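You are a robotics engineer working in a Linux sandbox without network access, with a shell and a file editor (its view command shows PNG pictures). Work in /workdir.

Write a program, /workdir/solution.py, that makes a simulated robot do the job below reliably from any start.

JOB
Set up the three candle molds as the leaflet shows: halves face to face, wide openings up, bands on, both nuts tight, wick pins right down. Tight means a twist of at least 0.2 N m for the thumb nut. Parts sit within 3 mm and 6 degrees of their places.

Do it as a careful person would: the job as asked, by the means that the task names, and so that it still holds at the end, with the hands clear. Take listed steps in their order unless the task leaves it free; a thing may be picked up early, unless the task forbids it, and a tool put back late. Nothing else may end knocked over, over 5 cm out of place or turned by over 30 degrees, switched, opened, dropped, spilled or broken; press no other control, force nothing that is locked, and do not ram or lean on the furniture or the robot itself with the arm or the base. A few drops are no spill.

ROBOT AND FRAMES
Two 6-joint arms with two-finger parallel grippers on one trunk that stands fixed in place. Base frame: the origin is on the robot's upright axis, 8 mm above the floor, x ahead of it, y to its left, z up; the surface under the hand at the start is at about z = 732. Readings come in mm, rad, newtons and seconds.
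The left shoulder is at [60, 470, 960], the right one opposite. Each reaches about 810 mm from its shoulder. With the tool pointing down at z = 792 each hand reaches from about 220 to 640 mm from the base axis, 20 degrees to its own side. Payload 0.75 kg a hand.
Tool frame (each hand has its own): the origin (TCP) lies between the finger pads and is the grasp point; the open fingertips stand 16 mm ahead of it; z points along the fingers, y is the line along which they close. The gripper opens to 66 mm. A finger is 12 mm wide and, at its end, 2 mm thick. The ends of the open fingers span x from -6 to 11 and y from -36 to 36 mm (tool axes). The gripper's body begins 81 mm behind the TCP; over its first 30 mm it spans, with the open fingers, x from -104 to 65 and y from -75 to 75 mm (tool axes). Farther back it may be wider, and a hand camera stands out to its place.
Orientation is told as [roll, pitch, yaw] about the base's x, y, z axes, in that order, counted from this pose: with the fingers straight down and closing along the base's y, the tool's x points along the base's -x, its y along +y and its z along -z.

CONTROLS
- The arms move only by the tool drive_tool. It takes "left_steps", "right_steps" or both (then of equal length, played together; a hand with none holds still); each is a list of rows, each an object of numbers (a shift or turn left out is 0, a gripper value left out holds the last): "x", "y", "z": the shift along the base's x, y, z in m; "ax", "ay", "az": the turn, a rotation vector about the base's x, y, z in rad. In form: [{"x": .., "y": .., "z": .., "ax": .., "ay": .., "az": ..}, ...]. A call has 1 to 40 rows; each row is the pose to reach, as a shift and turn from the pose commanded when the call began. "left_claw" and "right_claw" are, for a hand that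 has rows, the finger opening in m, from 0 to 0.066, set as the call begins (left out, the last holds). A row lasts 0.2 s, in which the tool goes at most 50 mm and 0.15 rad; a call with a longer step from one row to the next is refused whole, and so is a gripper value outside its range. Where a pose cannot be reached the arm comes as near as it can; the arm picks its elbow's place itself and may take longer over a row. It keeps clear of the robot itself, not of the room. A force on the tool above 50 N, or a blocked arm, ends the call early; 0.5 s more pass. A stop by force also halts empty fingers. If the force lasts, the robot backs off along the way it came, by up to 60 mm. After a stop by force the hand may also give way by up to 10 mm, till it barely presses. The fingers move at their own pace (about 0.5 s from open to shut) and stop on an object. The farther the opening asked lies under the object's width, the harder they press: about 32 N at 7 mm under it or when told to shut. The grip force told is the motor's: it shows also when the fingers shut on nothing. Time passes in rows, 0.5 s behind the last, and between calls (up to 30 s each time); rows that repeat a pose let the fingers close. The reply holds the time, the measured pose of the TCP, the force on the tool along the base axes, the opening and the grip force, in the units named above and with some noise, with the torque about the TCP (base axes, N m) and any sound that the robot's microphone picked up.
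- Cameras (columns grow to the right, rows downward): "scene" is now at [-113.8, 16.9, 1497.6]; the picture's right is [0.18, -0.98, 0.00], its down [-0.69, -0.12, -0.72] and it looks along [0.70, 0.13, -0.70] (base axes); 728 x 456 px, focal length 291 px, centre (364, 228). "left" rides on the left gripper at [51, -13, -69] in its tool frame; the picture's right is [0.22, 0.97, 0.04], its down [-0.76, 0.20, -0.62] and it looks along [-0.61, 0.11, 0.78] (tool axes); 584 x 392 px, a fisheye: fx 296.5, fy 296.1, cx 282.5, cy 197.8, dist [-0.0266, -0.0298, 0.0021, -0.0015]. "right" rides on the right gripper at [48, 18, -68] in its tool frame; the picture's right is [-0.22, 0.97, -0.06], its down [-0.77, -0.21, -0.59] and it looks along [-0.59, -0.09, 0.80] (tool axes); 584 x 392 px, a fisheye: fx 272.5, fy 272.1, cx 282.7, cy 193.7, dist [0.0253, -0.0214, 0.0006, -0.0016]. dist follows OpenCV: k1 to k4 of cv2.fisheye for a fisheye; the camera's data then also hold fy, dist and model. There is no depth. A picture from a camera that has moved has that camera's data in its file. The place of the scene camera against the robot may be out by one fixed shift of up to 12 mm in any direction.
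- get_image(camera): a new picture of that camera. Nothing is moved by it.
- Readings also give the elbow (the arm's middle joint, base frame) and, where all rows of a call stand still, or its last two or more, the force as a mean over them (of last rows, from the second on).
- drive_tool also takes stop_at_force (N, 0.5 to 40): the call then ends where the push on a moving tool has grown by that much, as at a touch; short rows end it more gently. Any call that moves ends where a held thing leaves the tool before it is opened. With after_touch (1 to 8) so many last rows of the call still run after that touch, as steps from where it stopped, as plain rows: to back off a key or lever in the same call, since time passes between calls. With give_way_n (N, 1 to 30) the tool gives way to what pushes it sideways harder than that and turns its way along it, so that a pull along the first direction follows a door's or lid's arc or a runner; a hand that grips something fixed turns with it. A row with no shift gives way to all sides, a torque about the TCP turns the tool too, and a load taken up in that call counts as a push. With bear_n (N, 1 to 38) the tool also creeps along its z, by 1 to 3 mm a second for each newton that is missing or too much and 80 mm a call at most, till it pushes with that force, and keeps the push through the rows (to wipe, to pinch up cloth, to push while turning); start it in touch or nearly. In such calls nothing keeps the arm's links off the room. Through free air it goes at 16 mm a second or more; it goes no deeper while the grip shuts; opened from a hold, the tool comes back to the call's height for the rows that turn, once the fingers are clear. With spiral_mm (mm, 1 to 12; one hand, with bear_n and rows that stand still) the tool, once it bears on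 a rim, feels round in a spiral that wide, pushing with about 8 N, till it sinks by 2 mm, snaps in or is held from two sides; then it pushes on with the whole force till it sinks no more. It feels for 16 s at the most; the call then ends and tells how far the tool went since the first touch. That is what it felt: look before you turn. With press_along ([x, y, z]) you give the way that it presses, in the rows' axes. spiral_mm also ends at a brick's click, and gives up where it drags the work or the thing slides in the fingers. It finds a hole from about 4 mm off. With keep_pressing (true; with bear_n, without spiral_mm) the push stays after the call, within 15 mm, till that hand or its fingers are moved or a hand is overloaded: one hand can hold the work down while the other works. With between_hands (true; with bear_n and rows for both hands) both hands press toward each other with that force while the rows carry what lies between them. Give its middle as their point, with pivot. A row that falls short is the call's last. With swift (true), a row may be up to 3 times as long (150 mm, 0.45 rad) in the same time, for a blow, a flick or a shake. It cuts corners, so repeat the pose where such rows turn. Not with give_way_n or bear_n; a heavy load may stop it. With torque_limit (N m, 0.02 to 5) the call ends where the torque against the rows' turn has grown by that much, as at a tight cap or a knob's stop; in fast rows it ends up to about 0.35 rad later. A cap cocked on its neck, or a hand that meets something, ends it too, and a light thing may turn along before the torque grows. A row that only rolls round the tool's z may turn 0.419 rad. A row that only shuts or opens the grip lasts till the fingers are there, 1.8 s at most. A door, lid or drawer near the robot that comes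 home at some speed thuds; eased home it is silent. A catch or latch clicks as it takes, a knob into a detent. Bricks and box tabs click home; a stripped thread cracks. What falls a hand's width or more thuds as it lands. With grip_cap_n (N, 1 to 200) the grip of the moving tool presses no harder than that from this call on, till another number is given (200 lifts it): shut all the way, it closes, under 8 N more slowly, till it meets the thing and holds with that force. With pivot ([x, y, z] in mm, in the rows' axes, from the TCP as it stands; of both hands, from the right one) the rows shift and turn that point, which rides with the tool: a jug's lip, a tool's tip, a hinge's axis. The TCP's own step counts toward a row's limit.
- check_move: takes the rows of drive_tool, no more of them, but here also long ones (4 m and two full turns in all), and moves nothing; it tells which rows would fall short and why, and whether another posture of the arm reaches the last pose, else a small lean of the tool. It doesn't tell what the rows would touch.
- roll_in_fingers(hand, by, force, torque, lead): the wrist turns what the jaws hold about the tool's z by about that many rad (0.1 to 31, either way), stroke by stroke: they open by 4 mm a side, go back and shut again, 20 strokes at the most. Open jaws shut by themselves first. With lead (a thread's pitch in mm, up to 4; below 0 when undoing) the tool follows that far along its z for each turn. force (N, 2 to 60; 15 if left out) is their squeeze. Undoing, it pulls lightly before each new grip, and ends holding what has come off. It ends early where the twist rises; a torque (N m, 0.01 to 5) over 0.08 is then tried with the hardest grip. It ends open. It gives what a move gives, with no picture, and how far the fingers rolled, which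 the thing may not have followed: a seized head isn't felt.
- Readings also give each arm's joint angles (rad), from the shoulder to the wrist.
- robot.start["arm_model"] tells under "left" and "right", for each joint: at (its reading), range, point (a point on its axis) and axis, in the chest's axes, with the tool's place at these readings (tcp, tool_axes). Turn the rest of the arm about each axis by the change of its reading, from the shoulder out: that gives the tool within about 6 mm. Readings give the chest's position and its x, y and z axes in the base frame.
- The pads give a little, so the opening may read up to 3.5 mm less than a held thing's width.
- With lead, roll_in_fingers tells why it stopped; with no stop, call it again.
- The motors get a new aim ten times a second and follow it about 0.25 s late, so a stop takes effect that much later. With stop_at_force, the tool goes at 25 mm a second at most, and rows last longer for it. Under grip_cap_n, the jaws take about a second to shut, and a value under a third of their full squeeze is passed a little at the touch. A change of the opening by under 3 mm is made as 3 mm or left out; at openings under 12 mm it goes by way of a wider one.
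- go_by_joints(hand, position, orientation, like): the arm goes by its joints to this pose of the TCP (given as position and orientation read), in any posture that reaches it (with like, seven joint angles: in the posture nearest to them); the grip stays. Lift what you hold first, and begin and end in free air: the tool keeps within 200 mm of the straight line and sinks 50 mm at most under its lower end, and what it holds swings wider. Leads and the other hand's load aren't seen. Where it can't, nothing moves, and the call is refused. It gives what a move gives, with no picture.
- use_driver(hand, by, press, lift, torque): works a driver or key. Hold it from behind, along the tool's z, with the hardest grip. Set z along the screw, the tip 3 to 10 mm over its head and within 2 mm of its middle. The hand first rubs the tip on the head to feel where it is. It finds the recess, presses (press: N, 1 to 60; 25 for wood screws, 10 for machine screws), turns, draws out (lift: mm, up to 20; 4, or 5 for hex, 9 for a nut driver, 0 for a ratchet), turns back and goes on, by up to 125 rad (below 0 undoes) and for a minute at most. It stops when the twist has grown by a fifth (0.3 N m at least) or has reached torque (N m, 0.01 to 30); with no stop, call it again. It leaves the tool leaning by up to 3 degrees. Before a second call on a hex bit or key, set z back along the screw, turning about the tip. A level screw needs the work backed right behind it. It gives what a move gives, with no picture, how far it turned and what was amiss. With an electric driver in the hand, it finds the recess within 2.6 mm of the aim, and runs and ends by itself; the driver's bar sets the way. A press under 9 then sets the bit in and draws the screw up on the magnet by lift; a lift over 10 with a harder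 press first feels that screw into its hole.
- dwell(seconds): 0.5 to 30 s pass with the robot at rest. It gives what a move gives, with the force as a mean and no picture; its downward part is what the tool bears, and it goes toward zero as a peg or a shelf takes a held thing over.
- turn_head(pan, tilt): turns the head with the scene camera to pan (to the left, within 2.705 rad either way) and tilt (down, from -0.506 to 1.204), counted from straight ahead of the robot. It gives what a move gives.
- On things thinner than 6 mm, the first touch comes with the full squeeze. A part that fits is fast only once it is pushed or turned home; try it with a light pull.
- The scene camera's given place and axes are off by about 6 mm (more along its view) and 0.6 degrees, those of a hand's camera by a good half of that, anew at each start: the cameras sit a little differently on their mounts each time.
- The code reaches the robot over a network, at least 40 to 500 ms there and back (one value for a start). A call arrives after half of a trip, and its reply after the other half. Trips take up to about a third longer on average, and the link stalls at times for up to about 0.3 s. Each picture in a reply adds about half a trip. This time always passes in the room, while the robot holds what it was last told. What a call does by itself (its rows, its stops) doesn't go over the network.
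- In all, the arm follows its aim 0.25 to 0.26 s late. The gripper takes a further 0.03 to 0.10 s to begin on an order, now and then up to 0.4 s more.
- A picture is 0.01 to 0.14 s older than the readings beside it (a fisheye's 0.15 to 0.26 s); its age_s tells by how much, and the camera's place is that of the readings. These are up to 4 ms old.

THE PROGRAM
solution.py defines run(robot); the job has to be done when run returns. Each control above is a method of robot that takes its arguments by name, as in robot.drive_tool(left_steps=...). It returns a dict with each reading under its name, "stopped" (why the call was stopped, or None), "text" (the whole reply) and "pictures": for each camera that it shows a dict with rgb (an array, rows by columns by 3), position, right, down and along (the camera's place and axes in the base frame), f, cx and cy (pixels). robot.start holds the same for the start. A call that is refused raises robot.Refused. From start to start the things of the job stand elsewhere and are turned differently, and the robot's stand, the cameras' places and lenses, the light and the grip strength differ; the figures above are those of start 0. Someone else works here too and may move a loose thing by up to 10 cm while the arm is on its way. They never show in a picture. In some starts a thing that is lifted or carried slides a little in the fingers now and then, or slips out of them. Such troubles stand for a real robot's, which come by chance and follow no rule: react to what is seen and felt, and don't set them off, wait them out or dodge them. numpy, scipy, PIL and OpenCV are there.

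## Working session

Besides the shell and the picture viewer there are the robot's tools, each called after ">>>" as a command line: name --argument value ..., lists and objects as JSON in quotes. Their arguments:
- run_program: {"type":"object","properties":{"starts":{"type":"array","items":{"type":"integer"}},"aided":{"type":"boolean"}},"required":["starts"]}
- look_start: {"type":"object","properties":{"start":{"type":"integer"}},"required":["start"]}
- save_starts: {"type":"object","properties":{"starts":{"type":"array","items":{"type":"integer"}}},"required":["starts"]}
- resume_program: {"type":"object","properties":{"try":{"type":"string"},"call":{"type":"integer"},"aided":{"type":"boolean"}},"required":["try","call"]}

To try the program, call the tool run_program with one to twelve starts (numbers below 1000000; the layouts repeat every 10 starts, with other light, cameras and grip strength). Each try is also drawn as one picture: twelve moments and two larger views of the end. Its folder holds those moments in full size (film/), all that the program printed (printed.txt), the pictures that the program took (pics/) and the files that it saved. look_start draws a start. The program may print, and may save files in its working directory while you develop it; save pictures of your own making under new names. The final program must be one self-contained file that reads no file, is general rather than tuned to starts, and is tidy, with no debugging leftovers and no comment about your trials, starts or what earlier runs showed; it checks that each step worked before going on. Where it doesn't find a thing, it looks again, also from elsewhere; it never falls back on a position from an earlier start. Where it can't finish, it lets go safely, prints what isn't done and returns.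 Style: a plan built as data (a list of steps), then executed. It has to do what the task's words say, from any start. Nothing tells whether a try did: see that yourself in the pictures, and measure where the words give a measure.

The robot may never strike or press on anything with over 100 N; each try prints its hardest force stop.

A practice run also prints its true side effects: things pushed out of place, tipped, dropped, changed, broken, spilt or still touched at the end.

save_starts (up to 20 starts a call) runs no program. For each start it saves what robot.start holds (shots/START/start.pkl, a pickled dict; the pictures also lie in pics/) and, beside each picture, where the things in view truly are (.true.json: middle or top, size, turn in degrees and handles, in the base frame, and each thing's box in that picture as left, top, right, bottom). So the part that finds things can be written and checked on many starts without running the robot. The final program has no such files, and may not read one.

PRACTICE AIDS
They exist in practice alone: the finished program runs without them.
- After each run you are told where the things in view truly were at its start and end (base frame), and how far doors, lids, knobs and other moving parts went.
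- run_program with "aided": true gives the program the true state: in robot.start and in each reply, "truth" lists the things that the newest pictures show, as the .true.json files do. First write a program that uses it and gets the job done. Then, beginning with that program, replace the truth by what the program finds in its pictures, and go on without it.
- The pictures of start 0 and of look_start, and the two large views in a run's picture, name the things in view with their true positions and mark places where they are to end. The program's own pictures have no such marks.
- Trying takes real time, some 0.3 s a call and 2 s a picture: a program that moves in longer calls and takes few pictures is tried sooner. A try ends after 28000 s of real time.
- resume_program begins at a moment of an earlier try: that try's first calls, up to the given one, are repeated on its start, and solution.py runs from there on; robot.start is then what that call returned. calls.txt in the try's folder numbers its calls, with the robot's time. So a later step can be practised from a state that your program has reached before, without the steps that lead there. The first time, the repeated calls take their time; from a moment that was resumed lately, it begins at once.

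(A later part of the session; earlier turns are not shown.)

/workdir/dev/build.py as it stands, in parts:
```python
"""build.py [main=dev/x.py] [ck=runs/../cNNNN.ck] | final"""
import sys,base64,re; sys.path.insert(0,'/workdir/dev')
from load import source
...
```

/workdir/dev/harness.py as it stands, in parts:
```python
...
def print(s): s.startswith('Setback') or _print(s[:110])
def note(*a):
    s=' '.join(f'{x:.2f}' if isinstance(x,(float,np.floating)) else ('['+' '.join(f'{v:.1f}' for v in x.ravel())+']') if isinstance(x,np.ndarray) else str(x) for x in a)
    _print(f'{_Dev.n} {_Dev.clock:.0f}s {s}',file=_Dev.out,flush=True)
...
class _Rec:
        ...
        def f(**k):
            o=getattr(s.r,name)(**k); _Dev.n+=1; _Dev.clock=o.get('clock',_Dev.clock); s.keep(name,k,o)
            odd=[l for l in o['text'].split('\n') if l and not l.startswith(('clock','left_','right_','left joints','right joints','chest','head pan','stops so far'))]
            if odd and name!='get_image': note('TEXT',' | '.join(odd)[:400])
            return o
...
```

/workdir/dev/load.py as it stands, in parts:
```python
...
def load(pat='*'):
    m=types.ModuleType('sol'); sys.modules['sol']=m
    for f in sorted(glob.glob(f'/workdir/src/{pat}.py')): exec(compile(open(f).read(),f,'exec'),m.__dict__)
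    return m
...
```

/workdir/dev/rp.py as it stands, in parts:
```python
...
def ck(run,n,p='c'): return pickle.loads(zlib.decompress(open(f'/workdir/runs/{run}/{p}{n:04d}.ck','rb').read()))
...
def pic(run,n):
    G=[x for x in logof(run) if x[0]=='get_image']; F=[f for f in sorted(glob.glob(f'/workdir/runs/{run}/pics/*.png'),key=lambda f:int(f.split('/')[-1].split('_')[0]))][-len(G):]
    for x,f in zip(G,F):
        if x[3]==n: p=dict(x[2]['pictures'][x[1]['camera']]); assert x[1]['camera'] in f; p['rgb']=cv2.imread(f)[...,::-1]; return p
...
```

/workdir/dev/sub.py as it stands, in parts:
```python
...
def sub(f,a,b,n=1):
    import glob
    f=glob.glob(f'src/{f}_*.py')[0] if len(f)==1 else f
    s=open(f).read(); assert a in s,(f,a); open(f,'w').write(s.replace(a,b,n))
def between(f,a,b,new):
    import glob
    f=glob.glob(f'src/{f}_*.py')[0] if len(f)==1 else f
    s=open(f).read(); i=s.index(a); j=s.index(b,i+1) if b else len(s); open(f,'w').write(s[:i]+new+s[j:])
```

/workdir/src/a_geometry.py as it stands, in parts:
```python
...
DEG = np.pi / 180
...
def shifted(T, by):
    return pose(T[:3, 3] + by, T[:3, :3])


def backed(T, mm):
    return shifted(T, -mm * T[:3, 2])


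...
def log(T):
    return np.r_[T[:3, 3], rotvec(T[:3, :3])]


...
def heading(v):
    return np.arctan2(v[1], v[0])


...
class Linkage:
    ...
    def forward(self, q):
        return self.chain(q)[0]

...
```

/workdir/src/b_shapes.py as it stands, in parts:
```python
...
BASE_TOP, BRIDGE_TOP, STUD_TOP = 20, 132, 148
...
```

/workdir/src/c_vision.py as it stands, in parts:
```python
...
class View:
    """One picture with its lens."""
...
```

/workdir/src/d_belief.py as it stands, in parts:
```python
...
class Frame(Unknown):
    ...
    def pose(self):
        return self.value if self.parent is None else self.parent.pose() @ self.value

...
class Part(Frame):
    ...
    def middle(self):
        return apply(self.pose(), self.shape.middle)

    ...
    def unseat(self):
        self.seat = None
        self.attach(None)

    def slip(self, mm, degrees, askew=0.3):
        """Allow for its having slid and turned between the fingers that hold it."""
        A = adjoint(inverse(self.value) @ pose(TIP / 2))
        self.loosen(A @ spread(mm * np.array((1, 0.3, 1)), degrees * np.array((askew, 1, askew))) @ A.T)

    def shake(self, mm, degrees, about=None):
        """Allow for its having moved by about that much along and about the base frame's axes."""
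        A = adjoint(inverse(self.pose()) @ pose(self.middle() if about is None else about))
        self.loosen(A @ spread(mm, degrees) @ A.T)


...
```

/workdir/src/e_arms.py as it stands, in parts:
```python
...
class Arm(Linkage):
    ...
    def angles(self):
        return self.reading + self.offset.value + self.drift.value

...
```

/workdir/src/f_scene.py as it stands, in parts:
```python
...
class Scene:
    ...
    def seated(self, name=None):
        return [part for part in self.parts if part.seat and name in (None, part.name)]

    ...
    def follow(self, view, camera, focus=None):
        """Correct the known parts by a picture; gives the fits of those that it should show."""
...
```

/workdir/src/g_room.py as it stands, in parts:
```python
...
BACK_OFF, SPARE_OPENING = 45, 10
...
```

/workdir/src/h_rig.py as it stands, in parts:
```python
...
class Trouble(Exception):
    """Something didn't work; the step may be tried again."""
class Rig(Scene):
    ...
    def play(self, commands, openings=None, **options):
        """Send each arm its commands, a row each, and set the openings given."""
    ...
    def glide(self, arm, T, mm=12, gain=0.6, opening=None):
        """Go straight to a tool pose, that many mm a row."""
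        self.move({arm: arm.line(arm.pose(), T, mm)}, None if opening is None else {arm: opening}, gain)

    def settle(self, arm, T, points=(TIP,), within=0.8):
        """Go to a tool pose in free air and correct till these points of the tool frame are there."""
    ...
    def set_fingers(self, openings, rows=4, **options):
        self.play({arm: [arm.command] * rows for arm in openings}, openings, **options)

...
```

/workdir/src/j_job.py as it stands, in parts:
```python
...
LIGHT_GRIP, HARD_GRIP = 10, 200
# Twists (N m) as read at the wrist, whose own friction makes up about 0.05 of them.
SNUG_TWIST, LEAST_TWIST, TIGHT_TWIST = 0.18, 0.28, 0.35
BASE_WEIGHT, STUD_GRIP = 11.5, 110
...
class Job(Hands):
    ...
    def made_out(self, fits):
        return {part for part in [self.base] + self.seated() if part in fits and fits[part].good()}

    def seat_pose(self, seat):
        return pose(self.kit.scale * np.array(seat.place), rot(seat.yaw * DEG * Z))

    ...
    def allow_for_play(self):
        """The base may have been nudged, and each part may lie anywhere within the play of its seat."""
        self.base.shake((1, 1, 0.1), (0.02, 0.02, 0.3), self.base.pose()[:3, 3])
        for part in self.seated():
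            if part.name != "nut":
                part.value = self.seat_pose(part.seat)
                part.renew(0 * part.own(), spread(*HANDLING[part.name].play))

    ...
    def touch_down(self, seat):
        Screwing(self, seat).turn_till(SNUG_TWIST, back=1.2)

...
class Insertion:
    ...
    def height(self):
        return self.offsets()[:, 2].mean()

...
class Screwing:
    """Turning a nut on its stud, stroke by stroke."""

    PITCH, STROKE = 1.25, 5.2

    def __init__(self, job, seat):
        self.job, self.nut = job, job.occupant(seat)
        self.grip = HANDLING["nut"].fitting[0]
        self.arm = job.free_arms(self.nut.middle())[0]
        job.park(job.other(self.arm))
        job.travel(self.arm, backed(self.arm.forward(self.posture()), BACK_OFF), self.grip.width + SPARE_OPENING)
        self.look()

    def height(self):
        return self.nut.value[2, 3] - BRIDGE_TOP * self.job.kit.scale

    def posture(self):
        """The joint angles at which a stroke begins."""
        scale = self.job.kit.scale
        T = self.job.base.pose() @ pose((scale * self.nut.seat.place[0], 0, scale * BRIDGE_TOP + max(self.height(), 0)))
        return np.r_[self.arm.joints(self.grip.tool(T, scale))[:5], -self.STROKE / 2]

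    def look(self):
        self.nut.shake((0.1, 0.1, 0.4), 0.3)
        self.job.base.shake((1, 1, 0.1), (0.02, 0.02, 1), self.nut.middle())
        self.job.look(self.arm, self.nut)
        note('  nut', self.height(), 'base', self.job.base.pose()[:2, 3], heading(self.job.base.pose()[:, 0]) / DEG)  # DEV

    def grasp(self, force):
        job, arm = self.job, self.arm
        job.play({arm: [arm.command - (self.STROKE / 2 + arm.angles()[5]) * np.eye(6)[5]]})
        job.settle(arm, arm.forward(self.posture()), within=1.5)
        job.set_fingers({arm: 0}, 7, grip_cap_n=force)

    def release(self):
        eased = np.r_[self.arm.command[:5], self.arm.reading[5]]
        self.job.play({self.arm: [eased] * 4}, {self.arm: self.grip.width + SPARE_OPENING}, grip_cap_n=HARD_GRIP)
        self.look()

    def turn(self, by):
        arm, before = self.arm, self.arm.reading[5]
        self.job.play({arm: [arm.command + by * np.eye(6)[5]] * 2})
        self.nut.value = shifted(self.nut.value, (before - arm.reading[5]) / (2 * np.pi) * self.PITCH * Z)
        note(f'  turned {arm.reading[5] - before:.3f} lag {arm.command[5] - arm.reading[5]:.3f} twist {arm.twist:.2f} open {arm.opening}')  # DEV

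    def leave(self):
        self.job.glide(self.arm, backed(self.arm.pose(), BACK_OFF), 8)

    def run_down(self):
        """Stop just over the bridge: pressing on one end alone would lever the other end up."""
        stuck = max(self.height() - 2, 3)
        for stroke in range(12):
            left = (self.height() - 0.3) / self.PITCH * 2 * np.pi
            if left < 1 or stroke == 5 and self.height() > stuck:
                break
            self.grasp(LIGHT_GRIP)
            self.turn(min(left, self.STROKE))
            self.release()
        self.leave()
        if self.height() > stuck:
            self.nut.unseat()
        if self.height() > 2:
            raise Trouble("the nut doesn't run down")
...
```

View /workdir/v/m.jpg

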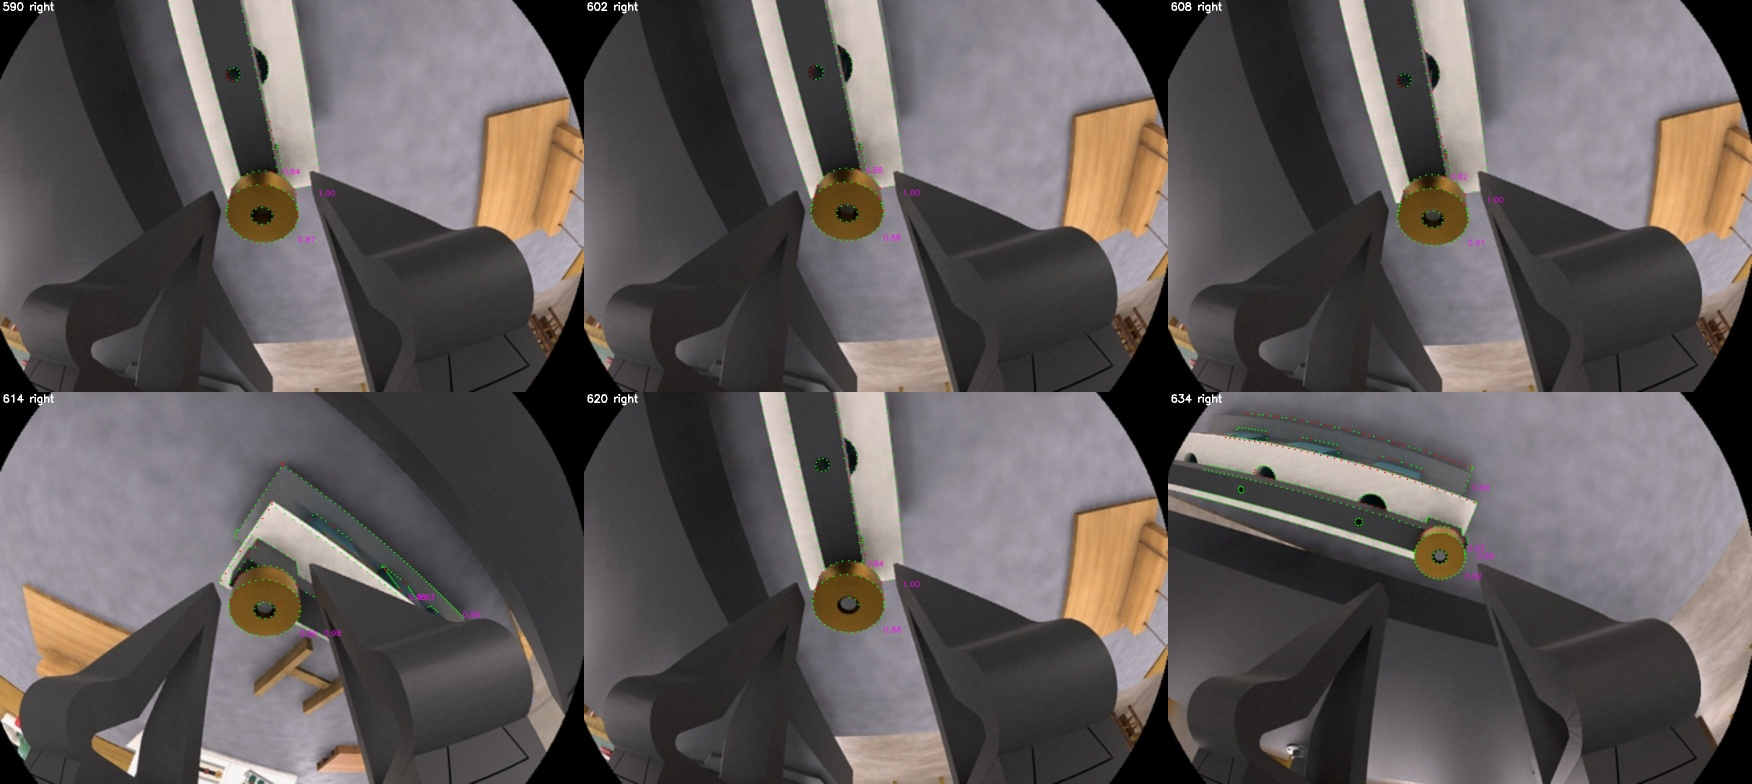

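```bash
cd /workdir && cat > dev/t_tmp.py <<'E'
from rp import *
run='030_start40'
for n in (584,608,614,620,634,648,663,677):
    out=[]
    for mode in (0,1,2):
        j=ck(run,n,'l'); nut=j.focus; arm=j.arms[1]
        if mode: j.allow_for_play()
        if mode==2: nut.shake((.3,.3,2),.3)
        fits=j.follow(View(pic(run,n)),arm.camera,nut)
        out.append(f"h {nut.value[2,3]-BRIDGE_TOP*j.kit.scale:.2f} xy {nut.value[:2,3]-j.seat_pose(nut.seat)[:2,3]} "+' '.join(f'{p.name}:{f.score:.2f}/{f.surprise:.0f}' for p,f in fits.items() if p.name in('base','plate','bridge','nut'))+f' s {j.kit.scale:.4f}')
    print(n,*out,sep='\n   ')
    print('   ',[(p.name,(p.value[:3,3]-j.seat_pose(p.seat)[:3,3]).round(1).tolist()) for p in j.seated() if p.name in('plate','bridge')])
E
cd dev && python3 t_tmp.py; cat ../src/d_belief.py
```

```text
584
   h 5.47 xy [ 0.69 -0.43] plate:0.90/10 bridge:0.92/1 base:0.68/20 nut:0.84/2 s 0.9591
   h 5.81 xy [0.53 0.03] plate:0.90/15 bridge:0.92/2 base:0.68/18 nut:0.84/6 s 0.9592
   h 6.02 xy [ 0.56 -0.03] plate:0.90/15 bridge:0.92/2 base:0.68/18 nut:0.84/5 s 0.9592
    [('plate', [0.1, -0.7, 0.4]), ('bridge', [0.0, -0.9, 0.3])]
608
   h 0.87 xy [ 0.97 -0.04] plate:1.00/5 bridge:0.82/1 nut:0.91/1 s 0.9591
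   h 0.35 xy [0.91 0.14] plate:1.00/4 bridge:0.82/1 nut:0.91/1 s 0.9592
   h 0.30 xy [0.99 0.2 ] plate:1.00/4 bridge:0.82/1 nut:0.92/1 s 0.9592
    [('plate', [0.1, -0.1, 0.2]), ('bridge', [-0.1, -0.3, 0.1])]
614
   h 1.93 xy [0.67 0.56] plate:0.95/1 bridge:0.98/2 base:0.86/5 nut:0.86/6 s 0.9591
   h 1.34 xy [0.73 0.36] plate:0.95/1 bridge:0.96/1 base:0.88/6 nut:0.85/6 s 0.9591
   h 1.73 xy [0.85 0.38] plate:0.95/1 bridge:0.96/1 base:0.88/6 nut:0.85/4 s 0.9591
    [('plate', [0.1, 0.4, 0.1]), ('bridge', [0.1, 0.1, -0.0])]
620
   h 0.79 xy [0.66 0.55] plate:1.00/1 bridge:0.84/3 nut:0.87/1 s 0.9591
   h 0.31 xy [0.57 0.61] plate:1.00/0 bridge:0.85/3 nut:0.88/2 s 0.9591
   h -0.53 xy [0.71 0.5 ] plate:1.00/0 bridge:0.85/3 nut:0.89/1 s 0.9591
    [('plate', [-0.1, 0.3, 0.1]), ('bridge', [0.0, -0.3, 0.0])]
634
   h 2.22 xy [0.64 0.01] plate:0.89/6 bridge:0.93/1 base:0.66/20 nut:0.82/3 s 0.9591
   h 2.02 xy [0.55 0.44] bridge:0.93/1 base:0.65/22 plate:0.89/13 nut:0.84/5 s 0.9591
   h 2.57 xy [0.43 0.36] bridge:0.93/1 base:0.65/22 plate:0.89/13 nut:0.84/4 s 0.9591
    [('plate', [0.2, -0.8, 0.3]), ('bridge', [0.2, -0.9, 0.2])]
648
   h 2.83 xy [ 0.62 -0.2 ] plate:0.91/1 bridge:0.92/1 base:0.67/15 nut:0.83/2 s 0.9589
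   h 2.59 xy [0.54 0.32] plate:0.91/1 bridge:0.92/1 base:0.66/22 nut:0.83/3 s 0.9590
   h 2.07 xy [0.45 0.16] plate:0.91/1 bridge:0.92/1 base:0.66/22 nut:0.83/2 s 0.9590
    [('plate', [0.3, -0.9, 0.2]), ('bridge', [0.2, -0.9, 0.3])]
663
   h 3.18 xy [ 0.5  -0.26] plate:0.90/5 bridge:0.92/1 base:0.68/4 nut:0.86/1 s 0.9589
   h 2.62 xy [0.29 0.13] plate:0.89/11 bridge:0.92/2 base:0.62/12 nut:0.86/6 s 0.9589
   h 1.39 xy [ 0.08 -0.08] plate:0.89/11 bridge:0.92/2 base:0.62/12 nut:0.85/3 s 0.9589
    [('plate', [-0.0, -0.6, 0.4]), ('bridge', [0.0, -0.8, 0.3])]
677
   h 3.46 xy [ 0.44 -0.32] plate:0.91/5 bridge:0.93/1 base:0.58/7 nut:0.84/1 s 0.9589
   h 2.92 xy [0.36 0.11] bridge:0.92/2 base:0.61/12 plate:0.90/16 nut:0.84/3 s 0.9588
   h 1.59 xy [ 0.27 -0.04] bridge:0.92/2 base:0.61/12 plate:0.90/16 nut:0.85/1 s 0.9588
    [('plate', [0.1, -0.6, 0.4]), ('bridge', [0.1, -0.8, 0.3])]
# --------------------------------------------------------------------------
# What is known: one Kalman filter over the arms' errors, the cameras and the parts
# --------------------------------------------------------------------------

class Belief:
    """The joint covariance of a changing set of unknowns, six numbers each."""

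    def __init__(self):
        self.unknowns, self.cov = [], np.zeros((0, 0))

    def state(self):
        return [unknown.value for unknown in self.unknowns], self.cov.copy()

    def restore(self, state):
        self.cov = state[1].copy()
        for unknown, value in zip(self.unknowns, state[0]):
            unknown.value = value

    def absorb(self, compare, information, gradient=0):
        """Take in an observation; compare() tells how far it lies from the estimate, and its Jacobian."""
        total = np.zeros(len(self.cov))
        for _ in range(3):
            miss, J = compare()
            shared = self.cov @ J.T
            gain = shared @ np.linalg.inv(np.eye(len(J)) + information @ J @ shared)
            step = gain @ (gradient + information @ (miss + J @ total)) - total
            for unknown, part in zip(self.unknowns, step.reshape(-1, 6)):
                unknown.nudge(part)
            total += step
            if np.abs(step).max() < 1:
                break
        self.cov -= gain @ information @ shared.T
        self.cov = (self.cov + self.cov.T) / 2


class Unknown:
    def __init__(self, belief, value, cov):
        self.belief, self.value = belief, value
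        belief.unknowns.append(self)
        belief.cov = block_diag(belief.cov, cov)

    def span(self):
        start = 6 * self.belief.unknowns.index(self)
        return slice(start, start + 6)

    def own(self):
        return np.eye(6, len(self.belief.cov), self.span().start)

    def nudge(self, step):
        self.value = self.value + step

    def loosen(self, noise):
        self.belief.cov[self.span(), self.span()] += noise

    def renew(self, J, noise=0):
        """From now on this unknown's error is J times the errors so far, plus noise."""
        cov, span = self.belief.cov, self.span()
        shared = J @ cov
        cov[span], cov[:, span] = shared, shared.T
        cov[span, span] = shared @ J.T + noise

    def forget(self):
        self.belief.cov = np.delete(np.delete(self.belief.cov, self.span(), 0), self.span(), 1)
        self.belief.unknowns.remove(self)


class Frame(Unknown):
    """An uncertain pose in its parent's frame, or in the robot's base frame if it has no parent."""

    def __init__(self, belief, parent, T, cov):
        super().__init__(belief, T, cov)
        self.parent = parent

    def nudge(self, step):
        self.value = self.value @ exp(step)

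    def pose(self):
        return self.value if self.parent is None else self.parent.pose() @ self.value

    def jacobian(self):
        return self.own() + (0 if self.parent is None else adjoint(inverse(self.value)) @ self.parent.jacobian())

    def seen_from(self, other):
        """The pose in another frame, and its Jacobian."""
        if other is None:
            return self.pose(), self.jacobian()
        T = inverse(other.pose()) @ self.pose()
        return T, self.jacobian() - adjoint(inverse(T)) @ other.jacobian()

    def attach(self, parent):
        self.value, J = self.seen_from(parent)
        self.parent = parent
        self.renew(J)


class Kit(Unknown):
    """What all parts share: their scale and the height of the table."""

    def __init__(self, belief):
        super().__init__(belief, np.array([1.0, TABLE_ROUGHLY, 0, 0, 0, 0]), np.diag([0.05, 12, 0, 0, 0, 0]) ** 2)
        self.shapes, self.shapes_scale = {}, 0

    scale = property(lambda self: self.value[0])
    table = property(lambda self: self.value[1])

    def shape(self, name):
        if abs(self.scale - self.shapes_scale) > 1e-4:
            self.shapes, self.shapes_scale = {}, self.scale
        if name not in self.shapes:
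            self.shapes[name] = KINDS[name].shape.scaled(self.shapes_scale)
        return self.shapes[name]


class Part(Frame):
    """One part; trust rises with each close picture that shows it where it is thought to be, and falls otherwise.

    lead is by how much the way it is thought to be turned has fitted better than any other.
    """

    trust, lead, fallen, seat, width = 0, 0.0, False, None, None

    def __init__(self, kit, name, T, fallen=False):
        super().__init__(kit.belief, None, T, np.eye(6))
        self.kit, self.name, self.fallen = kit, name, fallen
        self.rest_at(T, 40, 30, fallen)

    shape = property(lambda self: self.kit.shape(self.name))
    upright = property(lambda self: self.pose()[2, 2] > 0.9)

    def rest_at(self, T, mm, degrees, fallen=False):
        """Take it as resting on the table, about at T."""
        self.value = T
        self.renew(np.outer(np.r_[T[2, :3], 0, 0, 0], self.kit.own()[1]),
                   resting_cov(self.kit, self.name, T, mm, degrees, fallen))

    def middle(self):
        return apply(self.pose(), self.shape.middle)

    def solids(self):
        T = self.pose()
        return [solid.placed(T) for solid in self.shape.solids]

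    def cloud(self, T=None):
        """Balls (x, y, z, radius) along its edges, where it is or at another pose."""
        return balls(apply(self.pose() if T is None else T, self.shape.points), np.abs(self.shape.radius))

    def relabel(self, R):
        """Take it as turned by R about its middle."""
        swap = turned(np.eye(4), rotvec(R), self.shape.middle)
        self.value = self.value @ swap
        self.renew(adjoint(inverse(swap)) @ self.own())

    def unseat(self):
        self.seat = None
        self.attach(None)

    def slip(self, mm, degrees, askew=0.3):
        """Allow for its having slid and turned between the fingers that hold it."""
        A = adjoint(inverse(self.value) @ pose(TIP / 2))
        self.loosen(A @ spread(mm * np.array((1, 0.3, 1)), degrees * np.array((askew, 1, askew))) @ A.T)

    def shake(self, mm, degrees, about=None):
        """Allow for its having moved by about that much along and about the base frame's axes."""
        A = adjoint(inverse(self.pose()) @ pose(self.middle() if about is None else about))
        self.loosen(A @ spread(mm, degrees) @ A.T)


def resting_cov(kit, name, T, mm, degrees, fallen=False):
    """How far a part that rests about at T may lie from there; one that fell may lean on something."""
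    lean, raised = (12, 20) if fallen else (KINDS[name].lean, KINDS[name].raised)
    A = adjoint(inverse(T) @ pose(apply(T, kit.shape(name).middle * (1, 1, name != "base"))))
    return A @ spread((mm, mm, raised), (lean, lean, degrees)) @ A.T
```

```bash
cd /workdir && cat src/f_scene.py; grep -n "scale" runs/030_start40/trace.txt | head -3; python3 - <<'E'
import pickle
L=pickle.load(open('/workdir/runs/030_start40/log.pkl','rb'))
for t in L[0][2]['truth']:
    if 'base' in t['name'] or 'bridge' in t['name']: print(t)
E
```

```text
# --------------------------------------------------------------------------
# Keeping track of the parts
# --------------------------------------------------------------------------

CELL, TABLE_SIDE = 8, 650
GRID = np.stack(np.meshgrid(np.arange(200, 830, CELL), np.arange(-720, 860, CELL), 0.0, indexing="ij"), -1)[:, :, 0]
WORK_AREA = GRID.reshape(-1, 3)
NUDGE = (1, 1, 0.3), (0.3, 0.3, 3)
REDNESS = {BLACK: (-1, 0.07), WHITE: (-1, 0.07), BROWN: (0.15, 1)}


class Scene:
    """The arms, the cameras and the parts as the pictures so far tell them."""

    def __init__(self, start):
        self.belief = Belief()
        self.kit = Kit(self.belief)
        self.arms = [Arm(self.belief, start, side) for side in HANDS]
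        self.parts, self.lost, self.mirages, self.middle = [], [], [], 60

    def loose(self, name=None):
        return [part for part in self.parts if name in (None, part.name) and part.parent is None]

    def held(self, arm):
        return next((part for part in self.parts if part.parent is arm), None)

    def seated(self, name=None):
        return [part for part in self.parts if part.seat and name in (None, part.name)]

    def missing(self, name):
        """Whether parts of this kind are still to be found for certain."""
        sure = [part for part in self.parts if part.name == name and (part.trust > 1 or part.parent)]
        return len(sure) < KINDS[name].count

    def drop(self, part):
        for child in self.parts:
            if child.parent is part:
                child.attach(None)
        self.lost.append((part.name, part.middle()))
        self.parts.remove(part)
        part.forget()

    def screens(self, camera, but=None):
        to_camera = inverse(camera.pose())
        screens = [solid.placed(to_camera) for arm in self.arms
                   for solid in arm.solids()[:len(FINGERS) if camera is arm.camera else None]]
        screens.append(SLAB.placed(to_camera))
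        for part in self.parts:
            if part is not but and part.trust > 0:
                T = to_camera @ part.pose()
                screens += [solid.placed(T) for solid in part.shape.solids]
        return screens

    def expect(self, part, camera):
        """A part's pose in the camera frame, its Jacobian, and the covariance to search within."""
        T, J = part.seen_from(camera)
        J = J + np.outer(np.r_[inverse(T)[:3, 3], 0, 0, 0] / self.kit.scale, self.kit.own()[0])
        return T, J, 1.5 * J @ self.belief.cov @ J.T + 9 * self.fit_error(part, T)

    @staticmethod
    def fit_error(part, T):
        """The error that a fitted pose has however clear its edges are."""
        ray = inverse(T)[:3, 3] - part.shape.middle
        error = spread(0.0008 * norm(ray), 0.12 * norm(ray) / norm(part.shape.high - part.shape.low))
        error[:3, :3] += 0.004 ** 2 * np.outer(ray, ray)
        A = adjoint(pose(part.shape.middle))
        return A @ error @ A.T

    def learn(self, part, camera, fit):
        scale = self.kit.scale
        soften = np.linalg.inv(3 * np.eye(6) + fit.information @ self.fit_error(part, fit.T))

        def compare():
            T, J, _ = self.expect(part, camera)
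            return log(inverse(T) @ pose(fit.T[:3, 3] * self.kit.scale / scale, fit.T[:3, :3])), J

        self.belief.absorb(compare, soften @ fit.information, soften @ fit.gradient)
        if part.parent is None and part.fallen:
            self.keep_on_table(part)

    def keep_on_table(self, part):
        """A part that seems to reach into the table rests on it."""
        corner = min(part.shape.corners, key=lambda corner: corner @ part.pose()[2, :3])

        def compare():
            T = part.pose()
            J = np.r_[T[2, :3], np.cross(corner, T[2, :3])] @ part.jacobian() - self.kit.own()[1]
            return np.array([self.kit.table - apply(T, corner)[2]]), J[None]

        if compare()[0] > 1:
            self.belief.absorb(compare, np.eye(1))

    def fit_in_turn(self, view, camera, parts, focus):
        """Fit the parts one by one, learning from each; gives the fits of those that are in plain sight."""
        fits = {}
        for part in parts:
            T, _, cov = self.expect(part, camera)
            fit = match(view, part.shape, T, cov, self.screens(camera, part), 60 * (part is focus))
            if fit.extent > 25 and fit.share > 0.12:
                fits[part] = fit
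                if fit.good():
                    self.learn(part, camera, fit)
        return fits

    def fit_landmarks(self, view, camera, parts, focus):
        """The long parts can be taken for one another, so unless all of them fit, each gets its turn to be first.

        An arm's first picture counts only if two of them bear it out.
        """
        known = sum(KINDS[part.name].count == 1 for part in self.parts)
        needed = 0.65 * min(known, 2) if camera.parent and not camera.parent.calibrated() else 0
        before, outcomes = self.belief.state(), []
        for first in range(max(len(parts), 1)):
            self.belief.restore(before)
            fits = self.fit_in_turn(view, camera, parts[first:] + parts[:first], focus)
            merits = [fit.merit() for fit in fits.values() if fit.good()]
            outcomes.append((sum(merits), self.belief.state(), fits))
            if len(merits) in (0, len(fits)):
                break
        _, state, fits = max(outcomes + [(needed, before, None)], key=lambda outcome: outcome[0])
        self.belief.restore(state)
        return fits

    def follow(self, view, camera, focus=None):
        """Correct the known parts by a picture; gives the fits of those that it should show."""
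        shown = [part for part in sorted(self.parts, key=lambda part: -part.trust)
                 if view.shows(apply(part.seen_from(camera)[0], part.shape.points)).any()]
        landmarks = [part for part in shown if KINDS[part.name].count == 1]
        for part in shown:
            if part.parent is None:
                part.shake(*((0.1, 0.05) if part is focus or part in landmarks else NUDGE))
        fits = self.fit_landmarks(view, camera, landmarks, focus)
        if fits is None:
            return {}
        fits.update(self.fit_in_turn(view, camera, [part for part in shown if part not in landmarks], focus))
        for part, fit in fits.items():
            if fit.good():
                part.trust = min(3, part.trust + (fit.share > 0.5 and fit.score > NEW_SCORE and bool(camera.parent)))
            elif fit.share > 0.6 and fit.extent > 60 and part.parent is None and part.name != "base":
                part.trust = max(-1, part.trust - 1)
        for part in self.loose():
            surplus = len(self.seated(part.name)) == KINDS[part.name].count or part.trust < 2 and not self.missing(part.name)
            if part is not focus and (part.trust < 0 or surplus):
                self.drop(part)
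        return fits

    def overlaps(self, shape, T, but=None):
        """Whether a shape at T would reach deep into a part that is known for certain."""
        points = apply(T, np.vstack([np.linspace(solid.centre, solid.corners, 5).reshape(-1, 3) for solid in shape.solids]))
        return any(solid.distance(points).min() < -5 for part in self.parts
                   if part is not but and part.trust > 1 and part.name != "base" for solid in part.solids())

    def try_turns(self, part, view, camera):
        """Fit a part turned in other ways too, and keep the best; how far it was ahead in earlier pictures counts."""
        def alike(T0, T1):
            return norm(log(inverse(T0) @ T1)[3:]) < 0.7

        screens, fallen, options = self.screens(camera, part), not part.upright, []
        for R in KINDS[part.name].twins:
            T = part.pose() @ turned(np.eye(4), rotvec(R), part.shape.middle)
            fit = match(view, part.shape, inverse(camera.pose()) @ T, resting_cov(self.kit, part.name, T, 4, 10, fallen),
                        screens, 30 * (np.abs(R).max(0).min() > 0.99))
            T = camera.pose() @ fit.T
            options.append((fit.merit() + 0.1 * fit.share + part.lead * alike(T, part.pose())
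                            + (0.005 if part.fallen else 0.03) * T[2, 2] - self.overlaps(part.shape, T, part), fit, R))
        merit, fit, R = max(options, key=lambda option: option[0])
        lead = merit - max((other[0] for other in options if not alike(other[1].T, fit.T)), default=0)
        note('  turns', part.name, fit.score, 'by', int(norm(rotvec(R)) / DEG) * int(R[2, 2] + 1e-3 * np.sign(R[2, 2])), 'lead', lead, 'up', (camera.pose() @ fit.T)[2, 2])  # DEV
        if fit.good():
            part.lead = min(lead, CLEAR_LEAD)
            part.relabel(R)
            part.loosen(resting_cov(self.kit, part.name, part.pose(), 4, 10, fallen))
            self.learn(part, camera, fit)
        return fit

    def plausible(self, view, camera, name, fit):
        """Whether a fit may be a part that isn't known yet: on the table, by itself, and of the right colour."""
        shape = self.kit.shape(name)
        ray = unit(apply(fit.T, shape.mark))
        x, y, _ = place = apply(camera.pose() @ fit.T, shape.middle)
        others = [apply(part.seen_from(camera)[0], shape.mark) for part in self.parts if part.name == name]
        inside = apply(fit.T, np.hstack([np.linspace(solid.centre, solid.corners, 6)[:-1] for solid in shape.solids]))
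        least, most = REDNESS.get(shape.look, (-1, 1))
        redness = np.median(view.sample(view.tones, view.project(inside))[..., 0]) - np.median(view.tones[..., 0])
        return (WORK_AREA[0, 0] - 20 < x < WORK_AREA[-1, 0] + 20 and abs(y - self.middle) < TABLE_SIDE
                and all(norm(np.cross(other, ray)) > 20 for other in others)
                and sum(norm(place - mirage) < 25 for mirage in self.mirages) < 2
                and least < redness < most and not self.overlaps(shape, camera.pose() @ fit.T))

    def discover(self, view, camera, name, spots=WORK_AREA, fallen=False):
        """Add the parts of that name that the picture shows and that aren't known yet."""
        kind, found = KINDS[name], {}
        shape = self.kit.shape(name)
        rests = [shape.resting(rot(yaw * DEG * Z) @ R, (self.kit.table + kind.raised / 2) * Z)
                 for R in kind.rests[:None if fallen else 1]
                 for yaw in (kind.yaws[:1] if name in ("pin", "nut") and abs(R[2, 2]) > 0.9 else kind.yaws)]
        screens = self.screens(camera)
        fits, tried = [], np.zeros((0, 3))
        for T in search(view, camera.pose(), shape, rests, spots, screens):
            middle = apply(T, shape.middle)
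            if len(tried) < (600 if fallen else 60) and (norm(tried - middle, axis=1) < 25).sum() < 6 + 10 * fallen:
                tried = np.vstack([tried, middle])
                guess = inverse(camera.pose()) @ T
                cov = resting_cov(self.kit, name, T, 8, kind.yaws.step + 1, fallen)
                ray = inverse(guess)[:3, 3] - shape.middle
                depth = self.belief.cov[1, 1] + fallen * 20 ** 2
                cov[:3, :3] += np.outer(ray, ray) * (self.belief.cov[0, 0] + depth / (ray @ ray))
                near = in_the_way(screens, apply(guess, shape.points))
                fits.append((Fit(view, shape, guess, cov, near, reach=5 + 3 * fallen), T))
        for fit, T in sorted(fits, key=lambda pair: -pair[0].merit() - 0.1 * pair[0].share - 0.02 * pair[1][2, 2]):
            if (fit.merit() > NEW_SCORE and fit.share > 0.6 and len(found) < kind.count
                    and self.plausible(view, camera, name, fit)):
                part = Part(self.kit, name, T, fallen)
                part.trust = 1
                self.parts.append(part)
                self.learn(part, camera, fit)
                found[part] = fit
                note('  found', name, part.middle(), fit.score, 'up', part.pose()[2, :3])  # DEV
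        return found
30:26 90s scale 95.96 table 731.98 plate3[439  31] bridge3[372  57] base3[582  69] half3[493 264] half3[433 334] half3[420 399] pin3[ 605 -175] pin3[ 627 -226] pin3[ 638 -282] nut3[ 298 -268] nut3[ 421 -159] band3[ 525 -141] half3[733 385] half3[732 297] band3[ 526 -232] half3[495 531] band2[ 494 -398]
{'name': 'mold base', 'centre': [582.0, 75.0, 803.0], 'size': [288.0, 69.0, 142.0], 'yaw': -92.0, 'tilt': 0, 'foot_top_z': [732.0, 874.0]}
{'name': 'pin bridge', 'centre': [372.0, 61.0, 752.0], 'size': [288.0, 15.0, 25.0], 'yaw': 84.0, 'tilt': 0, 'foot_top_z': [740.0, 765.0]}
```

```bash
cd /workdir && rm -rf old/src_030 && cp -r src old/src_030 && cat > /tmp/e.py <<'E'
import sys; sys.path.insert(0,'/workdir/dev')
from sub import sub,between
between('j','    def look(self):\n        self.nut.shake',None,'''    def look(self):
        self.nut.shake((0.1, 0.1, 0.4), 0.3)
        self.job.base.shake((1, 1, 0.1), (0.02, 0.02, 1), self.nut.middle())
        fits = self.job.look(self.arm, self.nut)[1]
        note('  nut', self.height(), 'base', self.job.base.pose()[:2, 3], heading(self.job.base.pose()[:, 0]) / DEG)  # DEV
        if self.nut not in self.job.made_out(fits):
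            raise Trouble("the nut isn't where it was")

    def grasp(self, force):
        job, arm = self.job, self.arm
        job.play({arm: [arm.command - (self.STROKE / 2 + arm.angles()[5]) * np.eye(6)[5]]})
        job.settle(arm, arm.forward(self.posture()), within=1.5)
        job.set_fingers({arm: 0}, 7, grip_cap_n=force)
        if abs(arm.opening + 1 - self.grip.width * job.kit.scale) > 6:
            raise Trouble("the fingers missed the nut")

    def release(self):
        eased = np.r_[self.arm.command[:5], self.arm.reading[5]]
        self.job.play({self.arm: [eased] * 4}, {self.arm: self.grip.width + SPARE_OPENING}, grip_cap_n=HARD_GRIP)
        self.look()

    def turn(self, by):
        arm, before = self.arm, self.arm.reading[5]
        self.job.play({arm: [arm.command + by * np.eye(6)[5]] * 2})
        self.nut.value = shifted(self.nut.value, (before - arm.reading[5]) * self.FEED * Z)
        note(f'  turned {arm.reading[5] - before:.3f} lag {arm.command[5] - arm.reading[5]:.3f} twist {arm.twist:.2f} open {arm.opening}')  # DEV

    def stroke(self, force, twist, most=STROKE):
        """Turn by some rad at most, in steps that shrink as the twist nears that much; gives the twist reached."""
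        arm, twists, reached, step = self.arm, [0, 0], 0, 0.04
        self.grasp(force)
        while reached < twist and most > 0:
            self.turn(min(step, most))
            most -= step
            twists = twists[-2:] + [arm.twist]
            reached = max(reached, np.mean(twists), arm.twist - 0.1)
            if reached > LEAST_TWIST and arm.twist < reached - 0.07:
                break
            felt = max(reached, *twists)
            if felt > 0.13:
                step = np.clip(twist - felt - 0.05, 0.03, 1.5 * step)
            else:
                step = min(max(0.25, self.height() - 2), 2 * step)
        self.release()
        return reached

    def leave(self):
        self.job.glide(self.arm, backed(self.arm.pose(), BACK_OFF), 8)
        if self.height() > self.DOWN:
            self.nut.unseat()
            raise Trouble("the nut doesn't run down")

    def run_down(self):
        """Stop just over the bridge: pressing on one end alone would lever the other end up."""
        stuck = max(self.height() - 2, self.DOWN)
        for strokes in range(12):
            left = (self.height() - 0.3) / self.FEED
            if left < 1 or strokes == 5 and self.height() > stuck:
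                break
            if self.stroke(LIGHT_GRIP, SNUG_TWIST, min(left, self.STROKE)) >= SNUG_TWIST:
                break
        self.leave()

    def turn_till(self, twist):
        """Turn till the twist is that much, or nearly so where the fingers slip."""
        done = any(self.stroke(HARD_GRIP, twist) >= min(twist, LEAST_TWIST) for _ in range(5))
        self.leave()
        if not done:
            raise Trouble("the nut doesn't get tight")
''')
sub('j','''    PITCH, STROKE = 1.25, 5.2
''','''    # FEED: the thread's mm per rad; STROKE: the rad that the wrist turns in one go;
    # DOWN: how high (mm) over the bridge a nut that rests on it may seem to be.
    FEED, STROKE, DOWN = 1.25 / (2 * np.pi), 5.2, 3.5
''')
sub('j','turn_till(SNUG_TWIST, back=1.2)','turn_till(SNUG_TWIST)')
sub('j','= 0.18, 0.28, 0.35','= 0.14, 0.28, 0.35')
E
python3 /tmp/e.py; cat dev/sub.py; awk '$1>=385 && $1<=520' runs/030_start42/trace.txt | cut -c1-210
```

```text
import os; os.chdir('/workdir')
def sub(f,a,b,n=1):
    import glob
    f=glob.glob(f'src/{f}_*.py')[0] if len(f)==1 else f
    s=open(f).read(); assert a in s,(f,a); open(f,'w').write(s.replace(a,b,n))
def between(f,a,b,new):
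    import glob
    f=glob.glob(f'src/{f}_*.py')[0] if len(f)==1 else f
    s=open(f).read(); i=s.index(a); j=s.index(b,i+1) if b else len(s); open(f,'w').write(s[:i]+new+s[j:])
385 984s   settled [-0.4 -1.2 32.6 -0.4 -1.1 32.5] attempt 6
386 987s   sink [-1.2 -1.9 22.1 -1.2 -1.8 21.8]
388 988s   look right base:0.86/0 half:0.25/13 *band:0.93/2 half:0.33/9
388 988s   doubt 0.33 [-0.0 1.0] at [-0.5 -1.3 29.7 -0.5 -1.1 30.5]
389 990s   settle miss 3.30 attempt 0 [1.0 -1.7 2.0 -0.6 -1.8 0.1]
391 993s   settled [0.5 -0.2 28.0 0.5 -0.1 28.2] attempt 7
392 995s   sink [-0.6 -0.1 25.2 -0.6 -0.1 24.9]
397 1001s   settled [0.1 0.7 31.2 0.1 0.8 31.1] attempt 8
398 1003s   sink [-0.3 0.2 20.9 -0.3 0.2 20.6]
399 1005s   sink [0.2 0.4 16.4 0.2 0.4 16.4]
400 1007s   sink [0.3 0.7 7.8 0.3 0.7 7.7]
401 1008s   sink [-0.0 0.7 0.4 -0.0 0.7 0.3]
402 1010s   home [-0.3 0.6 0.5 -0.3 0.6 0.3]
405 1015s   look right base:0.85/1 half:0.23/17 *band:0.94/1 half:0.41/20
405 1015s   sits band [-0.6 0.2 -0.1 -0.6 0.1 -0.3] [-0.8 0.3 -0.1]
405 1015s ===== 9 slide the middle band on cpu 113
407 1023s   look right pin:0.16/0 *band:0.91/0
407 1023s   turns band 0.90 by 0 lead 0.20 up 1.00
407 1023s pick band [528.2 -356.0 755.1] right rating 0.94 lean 12.00 width 50.66 camera above
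410 1040s   look right *band:0.81/1
413 1046s   width 49.70 of 50.66
414 1048s ===== holding cpu 119
415 1048s   look right *band:0.93/0
417 1056s   look right base:0.81/1 half:0.11/0 *band:0.96/0
417 1056s   doubt 0.32 [-0.3 1.0] at [-1.7 -0.4 39.9 -1.7 -0.1 39.6]
418 1058s   settle miss 3.06 attempt 0 [1.2 4.4 3.4 -2.1 -4.0 -0.5]
421 1061s   settled [-0.5 0.8 30.9 -0.5 0.9 30.8] attempt 1
422 1064s   sink [-0.8 0.2 21.0 -0.8 0.2 20.6]
423 1066s   sink [3.1 -2.8 5.8 3.1 -2.7 6.4]
424 1067s   sink [1.1 -1.9 -10.9 1.1 -1.9 -10.5]
425 1069s   home [0.4 -1.5 -8.3 0.4 -1.1 -7.9]
428 1073s   look right base:0.90/0 half:0.11/2 *band:0.64/21
428 1073s   sits band [0.9 -4.7 -10.7 0.8 -6.9 -12.7] [-2.3 2.8 -3.0]
431 1088s   look left base:0.79/3 half:0.14/0 *band:0.72/46 half:0.54/2
433 1093s   look left base:0.81/1 half:0.15/2 *band:0.22/19 half:0.51/1
433 1093s SETBACK the band doesn't sit right
437 1102s   look left *base:0.84/1 half:0.07/2 band:0.19/12
441 1121s   look right *base:0.86/0 half:0.17/0 band:0.17/16
441 1121s ===== 9 slide the middle band on cpu 125
444 1138s   look left base:0.79/3 half:0.11/3 half:0.48/1 *band:0.70/23
444 1138s   turns band 0.90 by 0 lead 0.11 up 1.00
446 1148s   look left base:0.83/2 half:0.17/1 *band:0.68/3
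446 1148s   turns band 0.70 by 0 lead 0.10 up 1.00
446 1148s   sits band [-1.7 -3.8 -60.3 -1.9 -7.1 -59.1] [0.7 -1.6 -4.5]
448 1155s   look left base:0.87/0 half:0.10/1 *band:0.93/1
448 1155s   turns band 0.35 by 119 lead 0.34 up 1.00
448 1155s   lost band [256.7 12.8 764.7]
450 1158s   look left base:0.80/0 half:0.18/0
450 1158s   found band [601.7 -271.4 778.8] 0.77 up [0.0 1.0 -0.0]
452 1171s   look right pin:0.44/1 *band:0.85/1 band:0.26/9
452 1171s   turns band 0.85 by 0 lead 0.18 up 1.00
452 1171s pick band [524.8 -270.3 754.9] right rating 0.62 lean 12.00 width 46.78 camera below
454 1179s   look right *band:0.89/0 band:0.32/14
457 1185s   width 45.80 of 46.78
458 1187s ===== holding cpu 141
459 1187s   look right pin:0.51/0 pin:0.05/2 *band:0.91/0
462 1196s   look right base:0.93/0 half:0.10/1 *band:0.96/0
462 1196s   doubt 0.66 [0.0 1.0] at [-4.0 0.3 40.6 -4.0 0.4 40.4]
464 1206s   look left base:0.88/1 *band:0.73/1 half:0.53/1
464 1206s   doubt 0.41 [-0.1 1.0] at [-4.4 0.6 40.8 -4.4 0.8 40.6]
469 1221s   settled [2.0 -0.2 27.0 2.0 -0.4 27.2] attempt 1
470 1223s   sink [-1.1 -1.8 20.4 -1.1 -1.6 20.1]
471 1224s   sink [-1.2 -0.6 10.2 -1.2 -0.6 9.9]
472 1226s   sink [-1.4 0.5 -0.9 -1.4 0.5 -1.2]
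473 1228s   home [-1.2 -1.5 -3.8 -1.2 -1.4 -4.0]
476 1232s   look right base:0.92/1 half:0.19/2 *band:0.32/22 half:0.46/0
479 1244s   look left base:0.91/11 half:0.15/4 *band:0.66/23 band:0.48/5
479 1244s   sits band [-12.4 -4.2 -7.7 -12.7 -6.1 -12.2] [-0.8 6.0 -2.4]
481 1254s   look left base:0.77/1 half:0.09/1 *band:0.51/48 half:0.44/0
481 1254s SETBACK the band doesn't sit right
486 1272s   look left *base:0.90/0 half:0.14/4 band:0.29/36
489 1289s   look right *base:0.86/0 half:0.10/1 band:0.28/38
491 1294s   look right
491 1294s ===== 9 slide the middle band on cpu 153
493 1305s   look left base:0.87/1 half:0.09/1 half:0.49/1 half:0.54/1 *band:0.55/5
493 1305s   turns band 0.69 by 0 lead 0.11 up 0.99
495 1311s   look left base:0.78/1 half:0.13/6 half:0.42/0 half:0.54/1 *band:0.67/25
495 1311s   turns band 0.67 by 0 lead 0.14 up 0.99
495 1311s   sits band [-7.4 0.6 -35.8 -8.3 -4.2 -43.0] [0.3 9.6 -6.6]
497 1320s   look left base:0.83/1 half:0.06/1 *band:0.69/11
497 1320s   turns band 0.71 by 0 lead 0.07 up 1.00
497 1320s pick band [259.2 15.1 779.5] right rating 0.43 lean 4.60 width 50.66 camera below
500 1332s   look right base:0.81/2 half:0.15/5 half:0.56/2
500 1332s SETBACK the band isn't where it was
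505 1351s   look left *base:0.90/0 half:0.15/6
508 1369s   look right *base:0.96/0 half:0.13/2
508 1369s ===== 9 slide the middle band on cpu 164
511 1387s   look left base:0.86/2 half:0.05/6 *band:0.61/7 half:0.52/1
511 1387s   turns band 0.47 by 119 lead 0.70 up 0.98
514 1404s   look left base:0.81/0 half:0.12/3 *band:0.66/19 half:0.46/0 half:0.54/0
514 1404s   turns band 0.65 by 0 lead 0.13 up 1.00
514 1404s   sits band [-7.9 1.7 -35.9 -8.1 -1.3 -38.4] [0.7 3.4 -4.1]
516 1413s   look left base:0.80/0 half:0.23/9 *band:0.74/13 half:0.53/0
516 1413s   turns band 0.74 by 0 lead 0.09 up 1.00
516 1413s pick band [261.5 14.2 779.8] left rating 0.44 lean 0.00 width 46.78 camera above
518 1422s   look left base:0.95/2 half:0.14/8 *band:0.90/9 half:0.40/1
520 1424s   look left base:0.93/6 half:0.15/12 *band:0.92/3 half:0.40/1
```

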